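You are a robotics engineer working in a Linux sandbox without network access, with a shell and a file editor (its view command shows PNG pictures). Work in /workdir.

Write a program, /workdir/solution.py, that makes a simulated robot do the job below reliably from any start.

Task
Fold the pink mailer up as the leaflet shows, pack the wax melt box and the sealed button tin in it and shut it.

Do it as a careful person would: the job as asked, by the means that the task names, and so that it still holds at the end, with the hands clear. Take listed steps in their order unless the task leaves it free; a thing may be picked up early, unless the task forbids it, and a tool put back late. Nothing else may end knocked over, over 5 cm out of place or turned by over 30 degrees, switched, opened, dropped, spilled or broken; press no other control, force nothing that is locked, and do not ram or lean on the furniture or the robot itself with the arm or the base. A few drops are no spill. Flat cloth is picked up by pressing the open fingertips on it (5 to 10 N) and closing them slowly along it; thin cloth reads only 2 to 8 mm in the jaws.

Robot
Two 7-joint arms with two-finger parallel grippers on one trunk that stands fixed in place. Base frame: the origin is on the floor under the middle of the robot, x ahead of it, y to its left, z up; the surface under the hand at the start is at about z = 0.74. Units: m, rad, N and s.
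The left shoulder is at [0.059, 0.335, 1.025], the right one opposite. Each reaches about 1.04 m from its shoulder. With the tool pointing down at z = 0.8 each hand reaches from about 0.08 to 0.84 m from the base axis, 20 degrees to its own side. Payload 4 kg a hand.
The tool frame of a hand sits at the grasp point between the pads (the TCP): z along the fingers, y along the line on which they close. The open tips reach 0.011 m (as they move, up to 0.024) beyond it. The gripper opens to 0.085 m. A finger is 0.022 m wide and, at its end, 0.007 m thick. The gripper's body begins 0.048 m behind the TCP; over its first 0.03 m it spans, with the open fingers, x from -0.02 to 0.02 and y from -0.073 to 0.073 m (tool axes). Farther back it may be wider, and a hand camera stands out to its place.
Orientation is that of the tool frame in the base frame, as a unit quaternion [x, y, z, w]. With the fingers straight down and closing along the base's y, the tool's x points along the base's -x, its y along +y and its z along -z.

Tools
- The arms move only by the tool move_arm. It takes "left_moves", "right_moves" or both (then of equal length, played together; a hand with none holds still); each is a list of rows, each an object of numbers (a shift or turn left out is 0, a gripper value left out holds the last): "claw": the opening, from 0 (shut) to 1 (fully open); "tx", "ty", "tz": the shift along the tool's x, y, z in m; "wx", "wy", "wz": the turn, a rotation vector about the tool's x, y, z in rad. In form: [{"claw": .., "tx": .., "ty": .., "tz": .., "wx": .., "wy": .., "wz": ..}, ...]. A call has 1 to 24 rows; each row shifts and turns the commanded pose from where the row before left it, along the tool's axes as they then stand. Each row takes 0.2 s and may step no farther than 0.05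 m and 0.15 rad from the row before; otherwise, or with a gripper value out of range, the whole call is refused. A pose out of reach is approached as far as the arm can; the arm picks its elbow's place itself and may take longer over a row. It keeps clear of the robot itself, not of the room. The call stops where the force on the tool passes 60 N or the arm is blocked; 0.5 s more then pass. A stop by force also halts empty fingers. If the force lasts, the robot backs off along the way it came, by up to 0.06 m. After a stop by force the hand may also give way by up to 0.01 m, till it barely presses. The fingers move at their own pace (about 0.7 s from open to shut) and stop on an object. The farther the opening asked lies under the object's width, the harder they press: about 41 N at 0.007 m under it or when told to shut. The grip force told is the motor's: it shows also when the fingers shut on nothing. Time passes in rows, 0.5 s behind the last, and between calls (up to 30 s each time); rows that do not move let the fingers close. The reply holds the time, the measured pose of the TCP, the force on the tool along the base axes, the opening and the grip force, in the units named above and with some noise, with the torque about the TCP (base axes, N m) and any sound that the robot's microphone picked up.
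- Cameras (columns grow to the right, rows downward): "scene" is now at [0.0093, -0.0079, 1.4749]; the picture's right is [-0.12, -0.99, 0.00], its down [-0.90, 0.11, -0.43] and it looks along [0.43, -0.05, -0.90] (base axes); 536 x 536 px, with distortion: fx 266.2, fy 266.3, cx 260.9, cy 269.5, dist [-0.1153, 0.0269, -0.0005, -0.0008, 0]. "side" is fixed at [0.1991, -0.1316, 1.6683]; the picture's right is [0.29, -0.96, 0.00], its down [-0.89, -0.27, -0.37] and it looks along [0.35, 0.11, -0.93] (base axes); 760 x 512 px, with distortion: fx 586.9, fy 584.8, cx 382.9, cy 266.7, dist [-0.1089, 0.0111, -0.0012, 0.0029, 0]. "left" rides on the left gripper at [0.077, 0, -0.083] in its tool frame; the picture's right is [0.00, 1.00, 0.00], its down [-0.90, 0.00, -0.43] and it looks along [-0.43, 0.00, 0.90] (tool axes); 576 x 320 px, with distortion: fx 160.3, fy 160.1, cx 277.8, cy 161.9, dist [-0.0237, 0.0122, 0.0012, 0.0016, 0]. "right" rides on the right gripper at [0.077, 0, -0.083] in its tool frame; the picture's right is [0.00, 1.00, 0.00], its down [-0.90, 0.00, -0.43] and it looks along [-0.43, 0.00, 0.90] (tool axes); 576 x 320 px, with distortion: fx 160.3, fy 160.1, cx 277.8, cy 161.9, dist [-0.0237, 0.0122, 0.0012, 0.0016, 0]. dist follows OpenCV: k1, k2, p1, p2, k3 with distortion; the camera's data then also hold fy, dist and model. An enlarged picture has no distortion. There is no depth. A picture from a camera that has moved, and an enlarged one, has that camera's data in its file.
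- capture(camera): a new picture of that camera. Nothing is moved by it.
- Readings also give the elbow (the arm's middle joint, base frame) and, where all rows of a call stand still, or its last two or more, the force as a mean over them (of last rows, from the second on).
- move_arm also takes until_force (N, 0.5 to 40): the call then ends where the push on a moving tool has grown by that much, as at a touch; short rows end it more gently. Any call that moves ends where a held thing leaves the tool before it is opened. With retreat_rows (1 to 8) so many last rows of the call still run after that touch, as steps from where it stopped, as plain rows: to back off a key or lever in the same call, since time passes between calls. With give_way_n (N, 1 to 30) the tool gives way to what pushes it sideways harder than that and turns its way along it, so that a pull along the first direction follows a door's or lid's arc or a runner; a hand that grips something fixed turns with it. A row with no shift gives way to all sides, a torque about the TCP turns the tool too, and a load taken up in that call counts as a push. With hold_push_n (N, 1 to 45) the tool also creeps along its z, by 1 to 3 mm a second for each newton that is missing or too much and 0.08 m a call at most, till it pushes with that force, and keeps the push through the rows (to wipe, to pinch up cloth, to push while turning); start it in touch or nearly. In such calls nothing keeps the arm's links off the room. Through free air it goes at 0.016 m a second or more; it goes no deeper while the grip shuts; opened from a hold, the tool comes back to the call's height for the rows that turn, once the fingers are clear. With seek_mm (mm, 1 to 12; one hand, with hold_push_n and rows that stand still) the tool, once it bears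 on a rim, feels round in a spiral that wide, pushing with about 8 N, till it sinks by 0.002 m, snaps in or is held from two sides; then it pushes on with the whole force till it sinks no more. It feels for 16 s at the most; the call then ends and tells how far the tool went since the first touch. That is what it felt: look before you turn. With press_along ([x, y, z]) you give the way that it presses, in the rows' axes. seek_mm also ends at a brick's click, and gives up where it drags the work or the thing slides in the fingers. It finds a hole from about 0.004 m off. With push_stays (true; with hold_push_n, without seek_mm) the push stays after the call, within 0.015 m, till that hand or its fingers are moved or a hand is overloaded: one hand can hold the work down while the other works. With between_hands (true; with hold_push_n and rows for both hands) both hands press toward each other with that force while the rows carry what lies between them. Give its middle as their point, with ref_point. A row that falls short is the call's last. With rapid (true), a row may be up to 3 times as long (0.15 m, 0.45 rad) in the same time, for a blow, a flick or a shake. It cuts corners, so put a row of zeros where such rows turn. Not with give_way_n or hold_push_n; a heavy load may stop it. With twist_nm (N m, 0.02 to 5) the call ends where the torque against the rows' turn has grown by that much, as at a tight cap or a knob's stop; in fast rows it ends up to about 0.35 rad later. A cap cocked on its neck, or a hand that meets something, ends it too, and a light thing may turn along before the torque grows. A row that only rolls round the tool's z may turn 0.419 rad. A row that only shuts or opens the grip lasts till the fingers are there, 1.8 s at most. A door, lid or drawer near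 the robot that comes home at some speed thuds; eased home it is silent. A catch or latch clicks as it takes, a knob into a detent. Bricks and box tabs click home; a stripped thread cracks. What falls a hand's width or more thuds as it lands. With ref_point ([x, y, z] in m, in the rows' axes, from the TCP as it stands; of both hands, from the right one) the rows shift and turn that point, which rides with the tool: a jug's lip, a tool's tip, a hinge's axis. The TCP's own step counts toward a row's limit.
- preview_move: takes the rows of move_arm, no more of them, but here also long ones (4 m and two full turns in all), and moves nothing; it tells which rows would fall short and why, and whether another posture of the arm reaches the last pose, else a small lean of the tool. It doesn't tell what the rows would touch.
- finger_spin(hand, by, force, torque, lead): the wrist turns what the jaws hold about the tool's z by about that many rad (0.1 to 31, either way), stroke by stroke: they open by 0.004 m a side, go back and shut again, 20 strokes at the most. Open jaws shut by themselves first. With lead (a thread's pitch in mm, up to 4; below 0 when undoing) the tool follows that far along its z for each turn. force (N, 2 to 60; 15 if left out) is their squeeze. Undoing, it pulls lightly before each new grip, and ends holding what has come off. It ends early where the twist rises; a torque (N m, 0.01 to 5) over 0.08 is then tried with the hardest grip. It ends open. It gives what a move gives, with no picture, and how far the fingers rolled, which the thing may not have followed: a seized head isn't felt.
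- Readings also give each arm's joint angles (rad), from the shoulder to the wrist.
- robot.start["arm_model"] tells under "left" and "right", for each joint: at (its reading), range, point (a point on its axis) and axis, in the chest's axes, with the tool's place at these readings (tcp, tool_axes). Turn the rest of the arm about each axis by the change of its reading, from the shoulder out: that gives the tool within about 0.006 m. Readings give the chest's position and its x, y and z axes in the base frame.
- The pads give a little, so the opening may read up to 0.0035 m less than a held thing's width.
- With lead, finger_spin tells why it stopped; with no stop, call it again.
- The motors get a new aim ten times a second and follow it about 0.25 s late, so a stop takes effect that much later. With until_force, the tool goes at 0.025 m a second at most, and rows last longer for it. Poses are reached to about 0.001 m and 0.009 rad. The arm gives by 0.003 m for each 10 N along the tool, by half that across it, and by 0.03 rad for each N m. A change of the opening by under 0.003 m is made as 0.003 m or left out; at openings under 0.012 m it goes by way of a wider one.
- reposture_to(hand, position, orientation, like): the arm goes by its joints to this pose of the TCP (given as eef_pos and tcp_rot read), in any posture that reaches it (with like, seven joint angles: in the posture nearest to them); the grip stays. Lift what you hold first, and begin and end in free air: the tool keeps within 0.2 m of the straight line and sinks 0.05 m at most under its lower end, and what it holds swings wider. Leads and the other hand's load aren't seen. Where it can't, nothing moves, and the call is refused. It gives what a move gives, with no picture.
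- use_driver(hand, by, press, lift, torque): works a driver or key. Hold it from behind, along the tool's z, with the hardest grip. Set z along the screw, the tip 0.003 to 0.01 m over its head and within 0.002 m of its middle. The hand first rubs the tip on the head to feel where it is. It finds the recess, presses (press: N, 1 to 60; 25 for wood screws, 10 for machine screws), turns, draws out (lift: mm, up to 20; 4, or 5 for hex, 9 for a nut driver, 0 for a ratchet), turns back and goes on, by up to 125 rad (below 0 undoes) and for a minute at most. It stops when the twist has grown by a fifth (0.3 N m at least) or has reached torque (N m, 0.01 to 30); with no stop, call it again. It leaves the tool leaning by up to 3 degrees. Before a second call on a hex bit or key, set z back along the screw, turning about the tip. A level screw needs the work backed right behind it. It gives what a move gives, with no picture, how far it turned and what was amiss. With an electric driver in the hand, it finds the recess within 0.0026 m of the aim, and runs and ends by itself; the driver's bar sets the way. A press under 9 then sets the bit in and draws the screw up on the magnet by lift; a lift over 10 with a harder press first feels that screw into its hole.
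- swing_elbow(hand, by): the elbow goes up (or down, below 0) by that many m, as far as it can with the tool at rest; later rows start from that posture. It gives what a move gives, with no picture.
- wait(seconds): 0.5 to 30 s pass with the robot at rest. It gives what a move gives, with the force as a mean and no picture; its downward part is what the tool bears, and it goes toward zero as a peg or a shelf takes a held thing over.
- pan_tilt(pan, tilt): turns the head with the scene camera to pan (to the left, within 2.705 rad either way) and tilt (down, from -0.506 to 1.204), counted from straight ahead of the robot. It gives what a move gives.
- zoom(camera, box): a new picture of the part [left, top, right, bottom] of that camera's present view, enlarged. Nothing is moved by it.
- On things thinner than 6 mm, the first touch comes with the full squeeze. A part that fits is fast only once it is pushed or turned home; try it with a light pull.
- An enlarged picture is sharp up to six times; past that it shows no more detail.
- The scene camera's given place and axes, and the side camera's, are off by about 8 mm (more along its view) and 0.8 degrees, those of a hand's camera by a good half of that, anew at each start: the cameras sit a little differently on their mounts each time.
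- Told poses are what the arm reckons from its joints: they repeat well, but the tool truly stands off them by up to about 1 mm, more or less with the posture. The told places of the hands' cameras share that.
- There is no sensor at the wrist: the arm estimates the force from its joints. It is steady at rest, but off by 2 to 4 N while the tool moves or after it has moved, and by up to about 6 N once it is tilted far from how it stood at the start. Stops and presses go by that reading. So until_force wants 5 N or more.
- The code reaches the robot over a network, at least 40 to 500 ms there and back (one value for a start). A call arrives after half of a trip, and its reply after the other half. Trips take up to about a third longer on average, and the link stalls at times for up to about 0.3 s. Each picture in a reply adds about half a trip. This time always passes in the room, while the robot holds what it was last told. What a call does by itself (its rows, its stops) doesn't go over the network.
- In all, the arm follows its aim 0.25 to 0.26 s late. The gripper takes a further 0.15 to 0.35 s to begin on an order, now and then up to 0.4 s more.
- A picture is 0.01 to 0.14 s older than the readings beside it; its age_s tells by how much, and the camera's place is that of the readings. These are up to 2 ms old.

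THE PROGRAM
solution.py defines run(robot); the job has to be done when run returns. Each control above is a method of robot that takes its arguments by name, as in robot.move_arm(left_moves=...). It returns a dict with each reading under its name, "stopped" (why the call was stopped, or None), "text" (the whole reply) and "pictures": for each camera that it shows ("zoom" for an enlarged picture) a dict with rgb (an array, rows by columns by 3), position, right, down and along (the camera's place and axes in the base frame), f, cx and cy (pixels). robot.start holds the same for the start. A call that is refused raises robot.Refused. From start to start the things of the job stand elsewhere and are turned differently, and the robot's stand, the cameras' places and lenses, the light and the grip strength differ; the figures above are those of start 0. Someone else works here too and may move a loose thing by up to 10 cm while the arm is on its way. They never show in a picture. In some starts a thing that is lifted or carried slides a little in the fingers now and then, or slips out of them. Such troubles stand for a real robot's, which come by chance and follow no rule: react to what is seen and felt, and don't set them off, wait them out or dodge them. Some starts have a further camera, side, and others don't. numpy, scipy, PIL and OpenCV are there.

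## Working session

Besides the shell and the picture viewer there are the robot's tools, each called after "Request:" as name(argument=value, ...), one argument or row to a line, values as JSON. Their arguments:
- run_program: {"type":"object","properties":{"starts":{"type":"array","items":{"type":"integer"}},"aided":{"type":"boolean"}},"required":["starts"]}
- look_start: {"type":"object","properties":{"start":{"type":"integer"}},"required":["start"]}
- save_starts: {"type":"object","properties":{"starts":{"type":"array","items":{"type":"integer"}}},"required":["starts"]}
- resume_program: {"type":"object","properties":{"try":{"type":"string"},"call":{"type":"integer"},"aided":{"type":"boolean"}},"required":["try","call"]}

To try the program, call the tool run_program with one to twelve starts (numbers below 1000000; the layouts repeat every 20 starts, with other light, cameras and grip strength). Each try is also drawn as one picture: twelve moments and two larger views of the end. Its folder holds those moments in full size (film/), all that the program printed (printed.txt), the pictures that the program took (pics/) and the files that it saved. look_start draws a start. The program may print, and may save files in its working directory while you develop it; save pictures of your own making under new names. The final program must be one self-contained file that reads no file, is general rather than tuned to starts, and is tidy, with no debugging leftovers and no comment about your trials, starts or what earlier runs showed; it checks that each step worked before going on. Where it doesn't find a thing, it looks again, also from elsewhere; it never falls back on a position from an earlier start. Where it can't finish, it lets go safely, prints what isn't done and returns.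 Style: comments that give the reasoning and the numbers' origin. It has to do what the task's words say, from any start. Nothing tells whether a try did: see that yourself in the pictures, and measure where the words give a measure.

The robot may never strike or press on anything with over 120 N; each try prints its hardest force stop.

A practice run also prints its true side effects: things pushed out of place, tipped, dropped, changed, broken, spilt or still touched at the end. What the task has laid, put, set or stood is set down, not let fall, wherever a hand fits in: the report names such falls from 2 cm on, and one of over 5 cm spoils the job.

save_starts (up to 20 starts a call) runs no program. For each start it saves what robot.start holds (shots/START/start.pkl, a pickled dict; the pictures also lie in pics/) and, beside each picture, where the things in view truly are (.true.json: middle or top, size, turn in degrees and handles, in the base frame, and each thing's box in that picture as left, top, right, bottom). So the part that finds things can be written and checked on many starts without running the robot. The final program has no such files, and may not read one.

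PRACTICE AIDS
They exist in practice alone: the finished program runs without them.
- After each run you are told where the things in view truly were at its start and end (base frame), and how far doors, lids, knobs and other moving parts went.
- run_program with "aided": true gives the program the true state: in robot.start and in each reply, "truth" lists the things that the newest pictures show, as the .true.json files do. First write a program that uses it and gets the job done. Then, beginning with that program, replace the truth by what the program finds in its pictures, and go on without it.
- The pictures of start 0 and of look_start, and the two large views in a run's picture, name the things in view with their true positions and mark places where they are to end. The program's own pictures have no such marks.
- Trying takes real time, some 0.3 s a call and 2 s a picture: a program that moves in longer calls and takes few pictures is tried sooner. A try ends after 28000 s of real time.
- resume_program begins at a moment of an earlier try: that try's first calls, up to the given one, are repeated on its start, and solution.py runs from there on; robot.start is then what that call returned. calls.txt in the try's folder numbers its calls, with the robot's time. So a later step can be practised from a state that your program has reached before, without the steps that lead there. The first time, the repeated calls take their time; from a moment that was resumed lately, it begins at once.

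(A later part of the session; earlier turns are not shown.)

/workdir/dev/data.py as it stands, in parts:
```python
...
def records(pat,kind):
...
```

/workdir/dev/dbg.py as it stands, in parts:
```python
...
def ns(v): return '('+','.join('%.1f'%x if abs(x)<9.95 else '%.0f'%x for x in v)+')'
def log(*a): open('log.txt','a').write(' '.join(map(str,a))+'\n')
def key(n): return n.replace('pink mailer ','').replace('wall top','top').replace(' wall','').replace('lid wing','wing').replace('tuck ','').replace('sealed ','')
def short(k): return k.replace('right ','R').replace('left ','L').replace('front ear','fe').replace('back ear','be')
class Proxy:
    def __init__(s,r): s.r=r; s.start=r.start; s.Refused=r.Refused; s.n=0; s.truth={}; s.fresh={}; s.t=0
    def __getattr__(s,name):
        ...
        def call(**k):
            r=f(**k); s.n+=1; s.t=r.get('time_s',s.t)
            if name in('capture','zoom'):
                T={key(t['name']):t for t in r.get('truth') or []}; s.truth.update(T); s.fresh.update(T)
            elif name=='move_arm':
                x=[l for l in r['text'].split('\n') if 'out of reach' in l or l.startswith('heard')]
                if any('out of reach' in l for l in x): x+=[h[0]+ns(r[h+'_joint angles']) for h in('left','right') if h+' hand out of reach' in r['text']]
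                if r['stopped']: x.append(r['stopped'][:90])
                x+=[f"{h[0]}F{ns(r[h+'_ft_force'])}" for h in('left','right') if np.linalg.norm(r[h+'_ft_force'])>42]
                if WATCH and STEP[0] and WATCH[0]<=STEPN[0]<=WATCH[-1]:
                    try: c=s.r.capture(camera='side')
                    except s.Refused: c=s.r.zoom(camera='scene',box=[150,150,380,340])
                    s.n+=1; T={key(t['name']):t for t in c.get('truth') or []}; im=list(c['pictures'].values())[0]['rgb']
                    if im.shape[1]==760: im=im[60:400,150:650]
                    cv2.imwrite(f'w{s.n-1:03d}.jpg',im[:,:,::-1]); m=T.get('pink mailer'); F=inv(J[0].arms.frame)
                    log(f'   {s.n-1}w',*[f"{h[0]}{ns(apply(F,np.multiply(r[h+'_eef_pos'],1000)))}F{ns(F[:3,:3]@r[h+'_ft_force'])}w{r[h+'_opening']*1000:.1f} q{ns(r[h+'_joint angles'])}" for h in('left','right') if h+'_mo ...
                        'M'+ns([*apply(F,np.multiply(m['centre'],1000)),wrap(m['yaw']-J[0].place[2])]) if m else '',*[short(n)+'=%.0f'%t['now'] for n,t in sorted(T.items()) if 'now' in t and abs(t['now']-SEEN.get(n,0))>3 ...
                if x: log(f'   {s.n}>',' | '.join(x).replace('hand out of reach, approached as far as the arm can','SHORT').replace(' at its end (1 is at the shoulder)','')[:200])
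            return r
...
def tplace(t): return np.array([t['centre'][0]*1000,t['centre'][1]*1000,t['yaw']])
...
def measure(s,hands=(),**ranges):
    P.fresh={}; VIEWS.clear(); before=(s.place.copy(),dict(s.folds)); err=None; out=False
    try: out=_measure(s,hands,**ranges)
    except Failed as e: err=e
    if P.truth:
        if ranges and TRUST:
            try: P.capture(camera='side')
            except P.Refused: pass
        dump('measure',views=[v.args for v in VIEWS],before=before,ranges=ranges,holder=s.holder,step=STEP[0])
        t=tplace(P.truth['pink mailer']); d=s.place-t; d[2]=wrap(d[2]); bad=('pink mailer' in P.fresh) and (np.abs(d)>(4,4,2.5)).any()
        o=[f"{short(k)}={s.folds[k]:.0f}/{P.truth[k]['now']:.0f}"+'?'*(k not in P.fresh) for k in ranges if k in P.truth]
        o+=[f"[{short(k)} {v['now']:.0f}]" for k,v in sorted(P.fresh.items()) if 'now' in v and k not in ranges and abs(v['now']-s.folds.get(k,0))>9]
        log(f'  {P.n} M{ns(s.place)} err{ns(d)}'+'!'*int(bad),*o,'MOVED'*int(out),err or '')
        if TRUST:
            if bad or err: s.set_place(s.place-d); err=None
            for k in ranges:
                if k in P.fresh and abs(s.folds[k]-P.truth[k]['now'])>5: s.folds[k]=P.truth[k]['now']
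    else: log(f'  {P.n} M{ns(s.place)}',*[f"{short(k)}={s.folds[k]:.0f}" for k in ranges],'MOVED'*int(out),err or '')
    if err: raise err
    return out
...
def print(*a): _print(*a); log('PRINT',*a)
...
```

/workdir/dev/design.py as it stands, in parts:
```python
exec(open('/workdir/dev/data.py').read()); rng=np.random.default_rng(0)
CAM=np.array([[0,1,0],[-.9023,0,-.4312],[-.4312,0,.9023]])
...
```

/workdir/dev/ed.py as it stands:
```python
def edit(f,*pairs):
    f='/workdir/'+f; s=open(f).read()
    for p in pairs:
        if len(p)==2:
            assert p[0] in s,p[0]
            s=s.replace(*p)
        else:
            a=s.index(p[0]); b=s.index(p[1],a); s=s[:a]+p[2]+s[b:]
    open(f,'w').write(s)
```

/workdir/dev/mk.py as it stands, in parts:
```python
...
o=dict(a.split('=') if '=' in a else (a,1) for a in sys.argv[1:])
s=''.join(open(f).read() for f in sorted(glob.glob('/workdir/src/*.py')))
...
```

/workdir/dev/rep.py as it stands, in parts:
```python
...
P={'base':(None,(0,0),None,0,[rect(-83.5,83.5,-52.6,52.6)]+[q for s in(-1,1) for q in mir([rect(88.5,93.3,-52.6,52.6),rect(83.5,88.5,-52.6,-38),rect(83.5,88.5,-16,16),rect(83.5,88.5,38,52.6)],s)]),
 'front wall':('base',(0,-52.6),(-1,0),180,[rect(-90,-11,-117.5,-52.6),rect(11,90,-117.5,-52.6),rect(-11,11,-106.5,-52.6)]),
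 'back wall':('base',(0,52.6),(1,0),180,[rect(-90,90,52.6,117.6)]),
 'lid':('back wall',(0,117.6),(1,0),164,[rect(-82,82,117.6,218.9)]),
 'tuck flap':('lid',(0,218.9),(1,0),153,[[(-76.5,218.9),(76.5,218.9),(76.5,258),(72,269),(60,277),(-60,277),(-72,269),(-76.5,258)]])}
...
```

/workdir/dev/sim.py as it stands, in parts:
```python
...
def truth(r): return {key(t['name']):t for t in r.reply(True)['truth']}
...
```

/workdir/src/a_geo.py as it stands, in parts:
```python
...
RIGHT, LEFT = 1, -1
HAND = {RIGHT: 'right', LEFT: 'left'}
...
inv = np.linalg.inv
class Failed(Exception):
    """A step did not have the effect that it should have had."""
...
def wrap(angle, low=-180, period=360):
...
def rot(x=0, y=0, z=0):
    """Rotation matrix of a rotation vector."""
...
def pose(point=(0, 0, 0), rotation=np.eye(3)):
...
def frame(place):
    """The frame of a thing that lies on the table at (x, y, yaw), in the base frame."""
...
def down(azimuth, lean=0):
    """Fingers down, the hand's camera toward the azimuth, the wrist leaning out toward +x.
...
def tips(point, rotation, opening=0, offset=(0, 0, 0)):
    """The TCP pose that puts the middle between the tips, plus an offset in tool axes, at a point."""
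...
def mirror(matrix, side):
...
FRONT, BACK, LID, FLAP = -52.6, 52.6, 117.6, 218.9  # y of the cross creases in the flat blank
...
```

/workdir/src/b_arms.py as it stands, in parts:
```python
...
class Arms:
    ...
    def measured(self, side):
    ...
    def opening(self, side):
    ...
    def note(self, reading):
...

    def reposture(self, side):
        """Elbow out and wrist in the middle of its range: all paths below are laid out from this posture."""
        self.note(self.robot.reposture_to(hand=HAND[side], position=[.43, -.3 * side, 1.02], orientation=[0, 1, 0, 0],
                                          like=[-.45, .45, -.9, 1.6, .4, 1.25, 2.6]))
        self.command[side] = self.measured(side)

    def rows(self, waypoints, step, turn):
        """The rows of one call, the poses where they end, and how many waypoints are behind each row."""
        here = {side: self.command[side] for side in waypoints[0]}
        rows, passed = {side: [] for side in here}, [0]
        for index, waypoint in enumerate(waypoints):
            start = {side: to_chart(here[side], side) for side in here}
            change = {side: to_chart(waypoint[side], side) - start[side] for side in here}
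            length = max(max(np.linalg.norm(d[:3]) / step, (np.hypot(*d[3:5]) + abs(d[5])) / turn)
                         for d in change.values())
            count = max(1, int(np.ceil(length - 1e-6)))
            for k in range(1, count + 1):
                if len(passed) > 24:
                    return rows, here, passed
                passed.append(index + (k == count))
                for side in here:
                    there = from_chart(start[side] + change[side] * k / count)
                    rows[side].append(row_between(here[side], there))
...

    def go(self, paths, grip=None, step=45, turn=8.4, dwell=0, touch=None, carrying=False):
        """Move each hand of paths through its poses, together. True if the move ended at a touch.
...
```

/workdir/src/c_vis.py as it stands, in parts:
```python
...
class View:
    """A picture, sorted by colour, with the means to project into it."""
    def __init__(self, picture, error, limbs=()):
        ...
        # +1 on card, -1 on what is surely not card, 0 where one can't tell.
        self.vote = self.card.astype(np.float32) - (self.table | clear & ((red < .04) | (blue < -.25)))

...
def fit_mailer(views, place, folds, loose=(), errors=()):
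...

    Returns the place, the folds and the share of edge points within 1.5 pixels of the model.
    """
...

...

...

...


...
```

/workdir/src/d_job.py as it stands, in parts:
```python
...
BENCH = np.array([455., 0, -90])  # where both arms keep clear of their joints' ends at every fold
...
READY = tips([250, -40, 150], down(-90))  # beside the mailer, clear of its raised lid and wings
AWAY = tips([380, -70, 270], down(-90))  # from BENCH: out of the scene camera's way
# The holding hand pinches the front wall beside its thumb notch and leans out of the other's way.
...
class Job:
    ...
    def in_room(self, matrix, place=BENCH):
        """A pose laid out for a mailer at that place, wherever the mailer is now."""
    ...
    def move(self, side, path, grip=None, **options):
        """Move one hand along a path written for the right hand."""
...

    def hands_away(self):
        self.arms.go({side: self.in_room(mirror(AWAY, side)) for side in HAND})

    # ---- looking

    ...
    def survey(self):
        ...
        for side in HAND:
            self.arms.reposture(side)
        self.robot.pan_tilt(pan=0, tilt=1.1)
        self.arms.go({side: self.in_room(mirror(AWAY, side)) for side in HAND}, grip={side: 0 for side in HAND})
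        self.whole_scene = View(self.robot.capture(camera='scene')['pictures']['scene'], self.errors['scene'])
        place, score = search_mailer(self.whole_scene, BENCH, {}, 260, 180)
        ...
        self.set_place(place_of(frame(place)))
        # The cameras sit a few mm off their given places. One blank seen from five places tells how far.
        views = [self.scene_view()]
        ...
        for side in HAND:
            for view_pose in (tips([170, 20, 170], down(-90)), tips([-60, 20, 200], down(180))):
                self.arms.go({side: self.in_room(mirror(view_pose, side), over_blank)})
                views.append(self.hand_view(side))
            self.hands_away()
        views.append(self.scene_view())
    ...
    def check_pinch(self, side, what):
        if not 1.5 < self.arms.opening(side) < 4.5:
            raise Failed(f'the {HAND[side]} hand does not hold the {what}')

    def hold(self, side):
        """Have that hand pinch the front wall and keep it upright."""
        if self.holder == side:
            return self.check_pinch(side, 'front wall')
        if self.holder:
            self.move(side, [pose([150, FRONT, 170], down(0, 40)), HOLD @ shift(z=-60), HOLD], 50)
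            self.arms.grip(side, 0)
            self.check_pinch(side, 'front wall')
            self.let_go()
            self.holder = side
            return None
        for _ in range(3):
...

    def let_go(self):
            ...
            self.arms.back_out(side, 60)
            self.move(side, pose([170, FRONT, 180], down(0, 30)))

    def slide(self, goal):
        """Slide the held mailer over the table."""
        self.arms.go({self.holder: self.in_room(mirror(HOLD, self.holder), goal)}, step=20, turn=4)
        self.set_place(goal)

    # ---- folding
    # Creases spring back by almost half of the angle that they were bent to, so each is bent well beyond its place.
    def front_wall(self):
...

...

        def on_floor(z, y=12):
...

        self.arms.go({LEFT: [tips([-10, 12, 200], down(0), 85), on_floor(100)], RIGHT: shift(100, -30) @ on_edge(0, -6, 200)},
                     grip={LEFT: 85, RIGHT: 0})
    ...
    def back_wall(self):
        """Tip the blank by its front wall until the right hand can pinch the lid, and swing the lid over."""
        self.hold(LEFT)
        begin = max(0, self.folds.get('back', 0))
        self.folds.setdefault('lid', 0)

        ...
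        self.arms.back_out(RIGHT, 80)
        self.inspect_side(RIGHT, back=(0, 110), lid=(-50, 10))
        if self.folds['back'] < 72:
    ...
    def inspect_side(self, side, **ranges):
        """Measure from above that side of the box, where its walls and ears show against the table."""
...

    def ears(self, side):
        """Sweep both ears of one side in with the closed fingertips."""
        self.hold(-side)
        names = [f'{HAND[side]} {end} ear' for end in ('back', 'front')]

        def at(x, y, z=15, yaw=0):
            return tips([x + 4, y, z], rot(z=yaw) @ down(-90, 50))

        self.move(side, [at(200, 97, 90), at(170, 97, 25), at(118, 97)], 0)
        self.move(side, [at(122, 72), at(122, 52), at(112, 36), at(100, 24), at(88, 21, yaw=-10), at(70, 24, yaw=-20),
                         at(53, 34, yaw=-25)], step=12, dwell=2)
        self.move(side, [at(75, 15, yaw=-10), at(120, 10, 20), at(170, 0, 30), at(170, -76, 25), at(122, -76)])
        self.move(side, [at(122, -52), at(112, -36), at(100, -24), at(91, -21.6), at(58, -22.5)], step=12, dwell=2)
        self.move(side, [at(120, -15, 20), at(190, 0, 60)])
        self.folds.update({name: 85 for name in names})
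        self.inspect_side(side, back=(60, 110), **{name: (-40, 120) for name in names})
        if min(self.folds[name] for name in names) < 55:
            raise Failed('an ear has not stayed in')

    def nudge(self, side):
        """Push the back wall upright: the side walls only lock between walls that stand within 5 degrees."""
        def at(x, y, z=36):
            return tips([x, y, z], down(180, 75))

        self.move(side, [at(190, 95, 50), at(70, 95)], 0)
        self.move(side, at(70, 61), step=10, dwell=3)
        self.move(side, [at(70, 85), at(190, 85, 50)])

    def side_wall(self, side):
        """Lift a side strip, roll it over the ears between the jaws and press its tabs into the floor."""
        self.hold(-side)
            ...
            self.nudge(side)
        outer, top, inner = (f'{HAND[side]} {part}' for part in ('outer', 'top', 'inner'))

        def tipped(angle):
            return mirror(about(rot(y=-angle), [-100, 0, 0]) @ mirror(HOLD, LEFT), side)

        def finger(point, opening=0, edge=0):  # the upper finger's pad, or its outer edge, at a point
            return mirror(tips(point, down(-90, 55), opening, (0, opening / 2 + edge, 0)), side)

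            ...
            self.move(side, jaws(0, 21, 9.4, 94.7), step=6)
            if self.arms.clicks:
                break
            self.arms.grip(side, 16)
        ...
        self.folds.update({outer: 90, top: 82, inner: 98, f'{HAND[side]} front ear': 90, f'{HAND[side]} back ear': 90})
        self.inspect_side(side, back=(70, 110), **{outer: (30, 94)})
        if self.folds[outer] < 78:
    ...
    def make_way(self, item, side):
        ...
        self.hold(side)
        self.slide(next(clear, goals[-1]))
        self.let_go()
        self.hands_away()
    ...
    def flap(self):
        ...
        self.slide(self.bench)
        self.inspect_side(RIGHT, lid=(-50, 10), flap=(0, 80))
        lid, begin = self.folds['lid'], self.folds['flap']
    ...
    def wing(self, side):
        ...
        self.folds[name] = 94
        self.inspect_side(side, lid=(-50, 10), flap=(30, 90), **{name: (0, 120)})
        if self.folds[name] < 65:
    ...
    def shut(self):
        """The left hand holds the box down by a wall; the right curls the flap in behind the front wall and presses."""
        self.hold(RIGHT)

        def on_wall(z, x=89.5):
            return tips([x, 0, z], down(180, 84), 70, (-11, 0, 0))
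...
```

```bash
cd /workdir && python3 - <<'E'
exec(open('/workdir/dev/ed.py').read())
edit('src/b_arms.py',
("    def reposture(self, side):","    def rows(",'''    def reposture(self, side, target):
        """Go to a pose in the base frame with the elbow out and the wrist in the middle of its range."""
        self.note(self.robot.reposture_to(hand=HAND[side], position=[float(value) for value in target[:3, 3] / 1000],
                                          orientation=Rotation.from_matrix(target[:3, :3]).as_quat().tolist(),
                                          like=[-.7, .4, -1, 1.8, .35, 1.2, 2.3]))
        self.command[side] = self.measured(side)

'''))
edit('src/c_vis.py',
("(self.table | clear & ((red < .04) | (blue < -.25)))","(self.table | clear & ~self.card & ((red < .14) | (blue < -.25)))"),
("the share of edge points within","the number of edge points within"))
edit('src/d_job.py',
("AWAY = tips([380, -70, 270], down(-90))  # from BENCH: out of the scene camera's way","AWAY = tips([380, -70, 270], down(-120))  # from BENCH: out of the head camera's way"),
("    def hands_away(self):","    # ---- looking",'''    def retire(self, *sides):
        """Take hands aside and give their arms the posture from which all paths are laid out.

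        Close to the robot a wrist may flip over, and would then run into its stops on the next path.
        """
        aside = {side: frame(BENCH) @ mirror(AWAY, side) for side in sides}
        aside = {side: target for side, target in aside.items() if np.abs(target - self.arms.command[side]).max() > 5}
        if aside:
            self.arms.go({side: inv(self.arms.frame) @ pose(target[:3, 3], self.arms.command[side][:3, :3])
                          for side, target in aside.items()})
        for side, target in aside.items():
            self.arms.reposture(side, target)

'''),
("self.hands_away()","self.retire(*HAND)"),
("""            self.arms.reposture(side)
        self.robot.pan_tilt(pan=0, tilt=1.1)
        self.arms.go({side: self.in_room(mirror(AWAY, side)) for side in HAND}, grip={side: 0 for side in HAND})
""","""            self.arms.reposture(side, frame(BENCH) @ mirror(AWAY, side))
        self.robot.pan_tilt(pan=0, tilt=1.1)
"""),
("One blank seen from five places tells how far.","One blank seen from all round tells how far."),
("""            for view_pose in (tips([170, 20, 170], down(-90)), tips([-60, 20, 200], down(180))):
                self.arms.go({side: self.in_room(mirror(view_pose, side), over_blank)})
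""","""            for point, azimuth in (([170, 20, 150], -90), ([-50, 20, 170], 180), ([120, 110, 130], 90)):
                view_pose = self.in_room(mirror(tips(point, down(azimuth)), side), over_blank)
                self.arms.go({side: view_pose}, grip={side: 0}, dwell=2)
"""),
("if not 1.5 < self.arms.opening(side) < 4.5:","if not 1.5 < self.arms.opening(side) < 7:  # a load pries the jaws open by up to 3 mm"),
("""            return self.check_pinch(side, 'front wall')
        if self.holder:
""","""            return self.check_pinch(side, 'front wall')
        self.retire(side)
        if self.holder:
"""),
("""            self.move(side, pose([170, FRONT, 180], down(0, 30)))
""","""            self.move(side, pose([170, FRONT, 180], down(0, 30)))
            self.retire(side)

    def begin(self, side):
        \"\"\"Free that hand for a fold while the other holds the mailer.\"\"\"
        self.hold(-side)
        self.retire(side)
"""),
("""        self.arms.go({LEFT: [tips([-10, 12, 200], down(0), 85), on_floor(100)]""","""        self.retire(*HAND)
        self.arms.go({LEFT: [tips([-10, 12, 200], down(0), 85), on_floor(100)]"""),
("""        self.hold(LEFT)
        begin = max""","""        self.begin(RIGHT)
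        begin = max"""),
("    def ears(self, side):","    def nudge(",'''    def ears(self, side):
        """Sweep both ears of one side in with the closed fingertips, almost flat onto their walls.

        That leaves them at about 87 degrees. At under 80 their lower edges jam the side wall as it rises.
        """
        self.begin(side)
        back, front = (f'{HAND[side]} {end} ear' for end in ('back', 'front'))

        def at(x, y, z=15, yaw=0):
            return tips([x, y, z], rot(z=yaw) @ down(-90, 50))

        self.move(side, at(204, 50, 90), 0)
        if self.folds.get(back, 0) < 55:
            self.move(side, [at(204, 97, 90), at(174, 97, 25), at(122, 97)])
            self.move(side, [at(126, 72), at(126, 52)], step=12)
        self.move(side, [at(116, 36), at(104, 24), at(92, 21, yaw=-10), at(74, 24, yaw=-15), at(50, 36, yaw=-15)],
                  step=12, dwell=2)
        self.move(side, [at(79, 15, yaw=-10), at(124, 10, 20)])
        if self.folds.get(front, 0) < 55:
            self.move(side, [at(174, 0, 30), at(174, -76, 25), at(126, -76)])
            self.move(side, at(126, -52), step=12)
        self.move(side, [at(116, -36), at(104, -24), at(95, -21.6), at(70, -23, yaw=6), at(51, -33, yaw=12)],
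                  step=12, dwell=2)
        self.move(side, [at(75, -20, yaw=5), at(124, -15, 20), at(194, 0, 75)])
        self.folds.update({back: 87, front: 87})
        self.inspect_side(side, back=(60, 110), **{back: (-40, 120), front: (-40, 120)})
        if min(self.folds[back], self.folds[front]) < 55:
            raise Failed('an ear has not stayed in')

'''),
("""        self.hold(-side)
        if side == LEFT:
            self.nudge(side)
        outer, top, inner = (f'{HAND[side]} {part}' for part in ('outer', 'top', 'inner'))
""","""        outer, top, inner = (f'{HAND[side]} {part}' for part in ('outer', 'top', 'inner'))
        if self.folds.get(outer, 90) < 25:
            self.ears(side)  # a wall that was tried and did not rise has been jammed by an ear
        self.begin(side)
        if side == LEFT:
            self.nudge(side)
"""),
("            if self.arms.clicks:\n","            if self.arms.clicks >= 2:  # one for each tab\n"),
("**{outer: (30, 94)})","**{outer: (2, 94)})"),
("""        self.hold(LEFT)
        self.slide(self.bench)""","""        self.begin(RIGHT)
        self.slide(self.bench)"""),
("""        self.hold(-side)
        name, lid""","""        self.begin(side)
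        name, lid"""),
("""        self.hold(RIGHT)

        def on_wall""","""        self.begin(LEFT)

        def on_wall"""),
("""            self.slide(next(clear, goals[-1]))
""","") if False else ("""        self.let_go()
        self.retire(*HAND)
        self.measure()""","""        self.let_go()
        self.measure()"""),
)
E
grep -n "hands_away" src/*.py dev/dbg.py dev/sim.py; grep -n "reposture" dev/rep.py; python3 dev/mk.py trust=1; cat > dev/tm.py <<'E'
"""tm.py PAT [all]: replay the measures offline"""
exec(open('/workdir/dev/data.py').read()); exec(open('/workdir/src/d_job.py').read())
def short(k): return k.replace('right ','R').replace('left ','L').replace('front ear','fe').replace('back ear','be')
last=None
for r in records(sys.argv[1],'measure'):
    if not r['ranges'] and len(sys.argv)<3: continue
    j=Job.__new__(Job); j.arms=type('A',(),{})(); j.place,j.folds=r['before'][0].copy(),dict(r['before'][1]); j.holder=r['holder']; vs=[View(*a) for a in r['views']]; it=iter(vs[1:])
    j.scene_view=lambda:vs[0]; j.hand_view=lambda s:next(it); t0=time.time(); e=''
    try: j.measure([0]*(len(vs)-1),**r['ranges'])
    except Failed as x: e=x
    T=r['truth']; d=j.place-tplace(T['pink mailer']); d[2]=wrap(d[2])
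    if r['run']!=last: last=r['run']; print('\n'+last,end=' ')
    print(r['call'],ns(d),*[f"{short(k)}={j.folds[k]:.0f}/{T[k]['now']:.0f}"+'?'*(k not in r['fresh']) for k in r['ranges'] if k in T],e,end='; ')
E
python3 dev/tm.py '03[5-8]*'
```

```text
dev/sim.py:20:    r=Rep((x/1000,y/1000),**k); r.pics=False; j=Job(r); j.set_place([x,y,-90]); j.hands_away(); return r,j

035:16 52 (0.5,0.4,-0.3) front=1/0 ; 66 (-0.2,1.0,-0.1) front=68/75 ; 89 (0.3,-0.1,-0.6) back=88/83 lid=-39/0? ; 
036:0 49 (1.1,-2.7,0.4) front=1/0 ; 64 (1.5,-1.4,0.7) front=73/74 ; 89 (1.4,-2.8,0.1) back=87/83 lid=-37/0? ; 98 (1.3,-2.6,0.0) back=80/79 Rbe=90/84 Rfe=82/76 ; 
036:5 56 (-0.5,0.3,0.3) front=2/0 ; 71 (-0.3,0.5,-0.5) front=73/75 ; 
036:9 70 (-1.0,0.5,-0.2) front=1/0 ; 85 (-0.4,0.8,-0.1) front=75/74 ; 109 (0.1,-0.5,-0.1) back=84/81 lid=-35/0? ; 118 (-0.2,-0.1,-0.3) back=79/77 Rbe=88/82 Rfe=86/76 ; 134 (-0.5,0.8,0.2) back=80/78 Lbe=83/80 Lfe=85/79 ; 159 (0.2,0.5,-0.1) back=90/88 Louter=90/90 ; 199 (0.7,0.4,-1.0) back=91/88? Router=9/6 ; 247 (0.6,0.4,-0.9) back=92/88? Router=11/8 ; 295 (-0.0,-0.3,-0.8) back=92/90? Router=9/6 ; 343 (0.1,-1.0,0.0) back=92/90? Router=9/6 ; 
037:9 233 (0.8,1.1,-1.2) Router=9/6 ; 
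038:5 117 (0.7,0.7,0.1) back=89/90 lid=-22/-28 ; 
```

```bash
cd /workdir && python3 - <<'E'
exec(open('/workdir/dev/ed.py').read())
edit('src/d_job.py',
("self.inspect_side(RIGHT, back=(0, 110), lid=(-50, 10))","self.inspect_side(RIGHT, back=(0, 110))"),
("self.inspect_side(RIGHT, lid=(-50, 10), flap=(0, 80))","self.inspect_side(RIGHT, flap=(0, 80))"),
("self.inspect_side(side, lid=(-50, 10), flap=(30, 90), **{name: (0, 120)})","self.inspect_side(side, flap=(0, 90), **{name: (0, 120)})"))
edit('dev/dbg.py',("""        log(f'  {P.n} M{ns(s.place)} err""","""        if 'lid' in P.fresh and 'lid' not in ranges and 'lid' in s.folds: o.append(f"lid{P.truth['lid']['now']:.0f}")
        log(f'  {P.n} M{ns(s.place)} err"""),
("""            if name in('capture','zoom'):""","""            if name=='reposture_to' and s.t-s.t0>5.5: log(f'   {s.n}> reposture {k["hand"]} {s.t-s.t0:.0f}s from',ns(s.q[k['hand']]))
            s.t0=s.t
            if 'left_joint angles' in r: s.q={h:r[h+'_joint angles'] for h in('left','right')}
            if name in('capture','zoom'):"""),
("s.fresh={}; s.t=0","s.fresh={}; s.t=s.t0=0; s.q={h:r.start[h+'_joint angles'] for h in('left','right')}"))
edit('dev/sim.py',("j.hands_away()","j.retire(*HAND)"))
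E
python3 dev/mk.py trust=1
```

```text
(no output)
```

Request:
run_program(
  starts=[0,5,9],
  aided=true,
)

```text
start 0: the program ran to its end; ended at 744 s after 337 calls; force stops 0; side effects: none; picture: runs/041_start0/film.png
truly, at the start (base frame, m): pink mailer middle [0.445, -0.039, 0.741], turned -104.0 degrees; wax melt box middle [0.638, 0.145, 0.748], turned -112.0 degrees; pink mailer inside top [0.449, -0.04, 0.743], turned -104.0 degrees; sealed button tin middle [0.599, -0.323, 0.748], turned -141.0 degrees; pink mailer right back ear middle [0.5, -0.168, 0.741], turned to 0.0 degrees (shut 90.0, open 0.0); pink mailer right inner wall middle [0.399, -0.231, 0.741], turned to 0.0 degrees (shut 90.0, open 0.0); pink mailer right wall top middle [0.407, -0.196, 0.741], turned to 0.0 degrees (shut 90.0, open 0.0); pink mailer right outer wall middle [0.416, -0.161, 0.741], turned to -0.0 degrees (shut 90.0, open 0.0); pink mailer right lid wing middle [0.584, -0.181, 0.741], turned to 0.0 degrees (shut 90.0, open 0.0); pink mailer right front ear middle [0.338, -0.129, 0.741], turned to -0.0 degrees (shut 90.0, open 0.0); pink mailer back wall middle [0.528, -0.059, 0.741], turned to -0.0 degrees (shut 90.0, open 0.0); pink mailer left inner wall middle [0.492, 0.153, 0.741], turned to 0.0 degrees (shut 90.0, open 0.0); pink mailer left wall top middle [0.484, 0.118, 0.741], turned to 0.0 degrees (shut 90.0, open 0.0); pink mailer left front ear middle [0.391, 0.091, 0.741], turned to -0.0 degrees (shut 90.0, open 0.0); pink mailer lid middle [0.609, -0.079, 0.741], turned to -0.0 degrees (shut 90.0, open 0.0); pink mailer left outer wall middle [0.475, 0.084, 0.741], turned to -0.0 degrees (shut 90.0, open 0.0)
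truly, at the end (base frame, m): pink mailer middle [0.457, 0.002, 0.741], turned -89.0 degrees; pink viola blotter middle [0.346, 0.362, 0.754], turned -90.0 degrees; corrugated card layer middle [0.429, 0.362, 0.754], turned -90.0 degrees; ribbed drying rack middle [0.47, 0.362, 0.746], turned -90.0 degrees; blue daisy blotter middle [0.512, 0.362, 0.754], turned -90.0 degrees; corrugated card layer middle [0.595, 0.362, 0.754], turned -90.0 degrees; flower press base middle [0.492, 0.57, 0.772], turned -90.0 degrees; brass wing nut middle [0.598, 0.498, 0.757], turned -90.0 degrees; pink mailer left wall top middle [0.456, 0.092, 0.807], turned to 90.2 degrees (shut 90.0, open 0.0); pink mailer right wall top middle [0.458, -0.088, 0.807], turned to 80.6 degrees (shut 90.0, open 0.0); pink mailer left outer wall middle [0.456, 0.095, 0.774], turned to 89.6 degrees (shut 90.0, open 0.0); pink mailer right outer wall middle [0.458, -0.092, 0.774], turned to 89.6 degrees (shut 90.0, open 0.0); pink mailer left inner wall middle [0.456, 0.088, 0.775], turned to 89.1 degrees (shut 90.0, open 0.0); pink mailer left lid wing middle [0.458, 0.083, 0.78], turned to 92.1 degrees (shut 90.0, open 0.0); pink mailer right inner wall middle [0.458, -0.085, 0.776], turned to 98.7 degrees (shut 90.0, open 0.0); pink mailer right lid wing middle [0.46, -0.08, 0.78], turned to 91.5 degrees (shut 90.0, open 0.0)
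truly, parts that move: pink mailer right back ear turns from 90 (shut) to 0 (open) degrees: 0 at the start, -63 to 170.7 on the way, 89.5 at the end; pink mailer right inner wall turns from 90 (shut) to 0 (open) degrees: 0 at the start, 0 to 109 on the way, 98.7 at the end; pink mailer right wall top turns from 90 (shut) to 0 (open) degrees: 0 at the start, 0 to 99.4 on the way, 80.6 at the end; pink mailer right outer wall turns from 90 (shut) to 0 (open) degrees: -0 at the start, -0 to 90.4 on the way, 89.6 at the end; pink mailer right lid wing turns from 90 (shut) to 0 (open) degrees: 0 at the start, -8 to 172 on the way, 91.5 at the end; pink mailer right front ear turns from 90 (shut) to 0 (open) degrees: -0 at the start, -5.6 to 166.3 on the way, 89.5 at the end; pink mailer back wall turns from 90 (shut) to 0 (open) degrees: -0 at the start, -0.4 to 157.6 on the way, 91.2 at the end; pink mailer left inner wall turns from 90 (shut) to 0 (open) degrees: 0 at the start, 0 to 109.3 on the way, 89.1 at the end
done

start 5: the program ran to its end; ended at 337 s after 166 calls; force stops 0; side effects: none; picture: runs/041_start5/film.png
truly, at the start (base frame, m): pink mailer middle [0.453, -0.127, 0.741], turned -40.0 degrees; wax melt box middle [0.513, 0.176, 0.748], turned -124.0 degrees; pink mailer inside top [0.455, -0.124, 0.743], turned -40.0 degrees; sealed button tin middle [0.731, -0.321, 0.748], turned -84.0 degrees; pink mailer right front ear middle [0.485, -0.264, 0.741], turned to -0.0 degrees (shut 90.0, open 0.0); pink mailer left lid wing middle [0.48, 0.069, 0.741], turned to 0.0 degrees (shut 90.0, open 0.0); pink mailer right outer wall middle [0.549, -0.209, 0.741], turned to -0.0 degrees (shut 90.0, open 0.0); pink mailer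 front wall middle [0.398, -0.192, 0.741], turned to 0.0 degrees (shut 90.0, open 0.0); pink mailer left back ear middle [0.42, 0.009, 0.741], turned to 0.0 degrees (shut 90.0, open 0.0); pink mailer right wall top middle [0.577, -0.232, 0.741], turned to 0.0 degrees (shut 90.0, open 0.0); pink mailer right inner wall middle [0.603, -0.255, 0.741], turned to 0.0 degrees (shut 90.0, open 0.0); pink mailer lid middle [0.561, 0.001, 0.741], turned to -0.0 degrees (shut 90.0, open 0.0); pink mailer tuck flap middle [0.613, 0.062, 0.741], turned to -0.0 degrees (shut 90.0, open 0.0); pink mailer left wall top middle [0.329, -0.023, 0.741], turned to 0.0 degrees (shut 90.0, open 0.0); pink mailer right back ear middle [0.593, -0.136, 0.741], turned to 0.0 degrees (shut 90.0, open 0.0); pink mailer left outer wall middle [0.356, -0.046, 0.741], turned to -0.0 degrees (shut 90.0, open 0.0)
truly, at the end (base frame, m): pink mailer middle [0.395, -0.008, 0.742], turned -93.0 degrees; wax melt box middle [0.631, 0.22, 0.748], turned -150.0 degrees; pink mailer inside top [0.399, -0.008, 0.743], turned -93.0 degrees; sealed button tin middle [0.731, -0.321, 0.748], turned -84.0 degrees; corrugated card layer middle [0.379, 0.362, 0.754], turned -90.0 degrees; ribbed drying rack middle [0.421, 0.362, 0.746], turned -90.0 degrees; blue daisy blotter middle [0.462, 0.362, 0.754], turned -90.0 degrees; pink viola blotter middle [0.296, 0.362, 0.754], turned -90.0 degrees; corrugated card layer middle [0.545, 0.362, 0.754], turned -90.0 degrees; pink mailer right inner wall middle [0.385, -0.205, 0.742], turned to 0.0 degrees (shut 90.0, open 0.0); brass wing nut middle [0.548, 0.498, 0.757], turned -90.0 degrees; flower press base middle [0.442, 0.57, 0.772], turned -90.0 degrees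; pink mailer left inner wall middle [0.405, 0.189, 0.742], turned to 0.0 degrees (shut 90.0, open 0.0); pink mailer right wall top middle [0.387, -0.17, 0.742], turned to -0.0 degrees (shut 90.0, open 0.0); steel washer middle [0.548, 0.545, 0.756], turned -90.0 degrees; pink mailer left wall top middle [0.403, 0.154, 0.742], turned to -0.0 degrees (shut 90.0, open 0.0)
truly, parts that move: pink mailer right front ear turns from 90 (shut) to 0 (open) degrees: -0 at the start, -5.2 to -0 on the way, -0.9 at the end; pink mailer left lid wing turns from 90 (shut) to 0 (open) degrees: 0 at the start, 0 to 0.1 on the way, 0.1 at the end; pink mailer right outer wall turns from 90 (shut) to 0 (open) degrees: -0 at the start, -0 to -0 on the way, 0 at the end; pink mailer front wall turns from 90 (shut) to 0 (open) degrees: 0 at the start, 0 to 137.4 on the way, 74.5 at the end; pink mailer left back ear turns from 90 (shut) to 0 (open) degrees: 0 at the start, 0 to 0.1 on the way, 0.1 at the end; pink mailer right wall top turns from 90 (shut) to 0 (open) degrees: 0 at the start, -0.1 to 0 on the way, -0 at the end; pink mailer right inner wall turns from 90 (shut) to 0 (open) degrees: 0 at the start, 0 to 0.1 on the way, 0 at the end; pink mailer lid turns from 90 (shut) to 0 (open) degrees: -0 at the start, -0 to -0 on the way, 0 at the end
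fold the back wall: a pose is out of reach
backing off: a pose is out of reach
fold the back wall: a pose is out of reach
backing off: a pose is out of reach
fold the back wall: a pose is out of reach
backing off: a pose is out of reach
fold the back wall: a pose is out of reach
backing off: a pose is out of reach
Not done: fold the back wall

start 9: the program ran to its end; ended at 292 s after 179 calls; force stops 0; side effects: none; picture: runs/041_start9/film.png
truly, at the start (base frame, m): pink mailer middle [0.468, -0.027, 0.741], turned 39.0 degrees; wax melt box middle [0.608, 0.234, 0.748], turned 159.0 degrees; pink mailer inside top [0.465, -0.024, 0.743], turned 39.0 degrees; sealed button tin middle [0.584, -0.243, 0.748], turned -40.0 degrees; pink mailer right lid wing middle [0.443, 0.17, 0.741], turned to 0.0 degrees (shut 90.0, open 0.0); pink mailer right back ear middle [0.503, 0.109, 0.741], turned to 0.0 degrees (shut 90.0, open 0.0); pink mailer left front ear middle [0.433, -0.163, 0.741], turned to -0.0 degrees (shut 90.0, open 0.0); pink mailer front wall middle [0.522, -0.093, 0.741], turned to 0.0 degrees (shut 90.0, open 0.0); pink mailer right wall top middle [0.593, 0.076, 0.741], turned to 0.0 degrees (shut 90.0, open 0.0); pink mailer right inner wall middle [0.621, 0.098, 0.741], turned to 0.0 degrees (shut 90.0, open 0.0); pink mailer right outer wall middle [0.566, 0.053, 0.741], turned to -0.0 degrees (shut 90.0, open 0.0); pink mailer lid middle [0.361, 0.103, 0.741], turned to -0.0 degrees (shut 90.0, open 0.0); pink mailer tuck flap middle [0.311, 0.165, 0.741], turned to -0.0 degrees (shut 90.0, open 0.0); pink mailer left outer wall middle [0.37, -0.107, 0.741], turned to -0.0 degrees (shut 90.0, open 0.0); pink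 mailer back wall middle [0.414, 0.039, 0.741], turned to -0.0 degrees (shut 90.0, open 0.0); pink mailer left wall top middle [0.343, -0.13, 0.741], turned to 0.0 degrees (shut 90.0, open 0.0)
truly, at the end (base frame, m): pink mailer middle [0.4, -0.004, 0.742], turned -95.0 degrees; wax melt box middle [0.608, 0.234, 0.748], turned 159.0 degrees; pink mailer inside top [0.404, -0.004, 0.743], turned -95.0 degrees; sealed button tin middle [0.601, -0.258, 0.748], turned -49.0 degrees; corrugated card layer middle [0.379, 0.462, 0.754], turned -90.0 degrees; ribbed drying rack middle [0.42, 0.462, 0.746], turned -90.0 degrees; blue daisy blotter middle [0.462, 0.462, 0.754], turned -90.0 degrees; pink viola blotter middle [0.296, 0.462, 0.754], turned -90.0 degrees; corrugated card layer middle [0.545, 0.462, 0.754], turned -90.0 degrees; brass v letter middle [0.54, -0.477, 0.754], turned -90.0 degrees; pink mailer right inner wall middle [0.383, -0.2, 0.742], turned to 0.0 degrees (shut 90.0, open 0.0); pink mailer left inner wall middle [0.417, 0.192, 0.742], turned to 0.0 degrees (shut 90.0, open 0.0); brass k letter middle [0.54, -0.527, 0.754], turned -90.0 degrees; pink mailer right wall top middle [0.386, -0.165, 0.742], turned to -0.0 degrees (shut 90.0, open 0.0); pink mailer left wall top middle [0.414, 0.157, 0.742], turned to -0.0 degrees (shut 90.0, open 0.0); brass diamond ornament middle [0.606, -0.477, 0.754], turned -90.0 degrees
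truly, parts that move: pink mailer right lid wing turns from 90 (shut) to 0 (open) degrees: 0 at the start, 0 to 0 on the way, 0 at the end; pink mailer right back ear turns from 90 (shut) to 0 (open) degrees: 0 at the start, 0 to 0 on the way, 0 at the end; pink mailer left front ear turns from 90 (shut) to 0 (open) degrees: -0 at the start, -5.2 to -0 on the way, -0.9 at the end; pink mailer front wall turns from 90 (shut) to 0 (open) degrees: 0 at the start, 0 to 137.4 on the way, 73.8 at the end; pink mailer right wall top turns from 90 (shut) to 0 (open) degrees: 0 at the start, 0 to 0 on the way, -0 at the end; pink mailer right inner wall turns from 90 (shut) to 0 (open) degrees: 0 at the start, 0 to 0.1 on the way, 0 at the end; pink mailer right outer wall turns from 90 (shut) to 0 (open) degrees: -0 at the start, -0 to -0 on the way, -0 at the end; pink mailer lid turns from 90 (shut) to 0 (open) degrees: -0 at the start, -0 to -0 on the way, 0 at the end
fold the back wall: a pose is out of reach
backing off: a pose is out of reach
fold the back wall: a pose is out of reach
backing off: a pose is out of reach
fold the back wall: a pose is out of reach
backing off: a pose is out of reach
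fold the back wall: a pose is out of reach
Not done: fold the back wall
```

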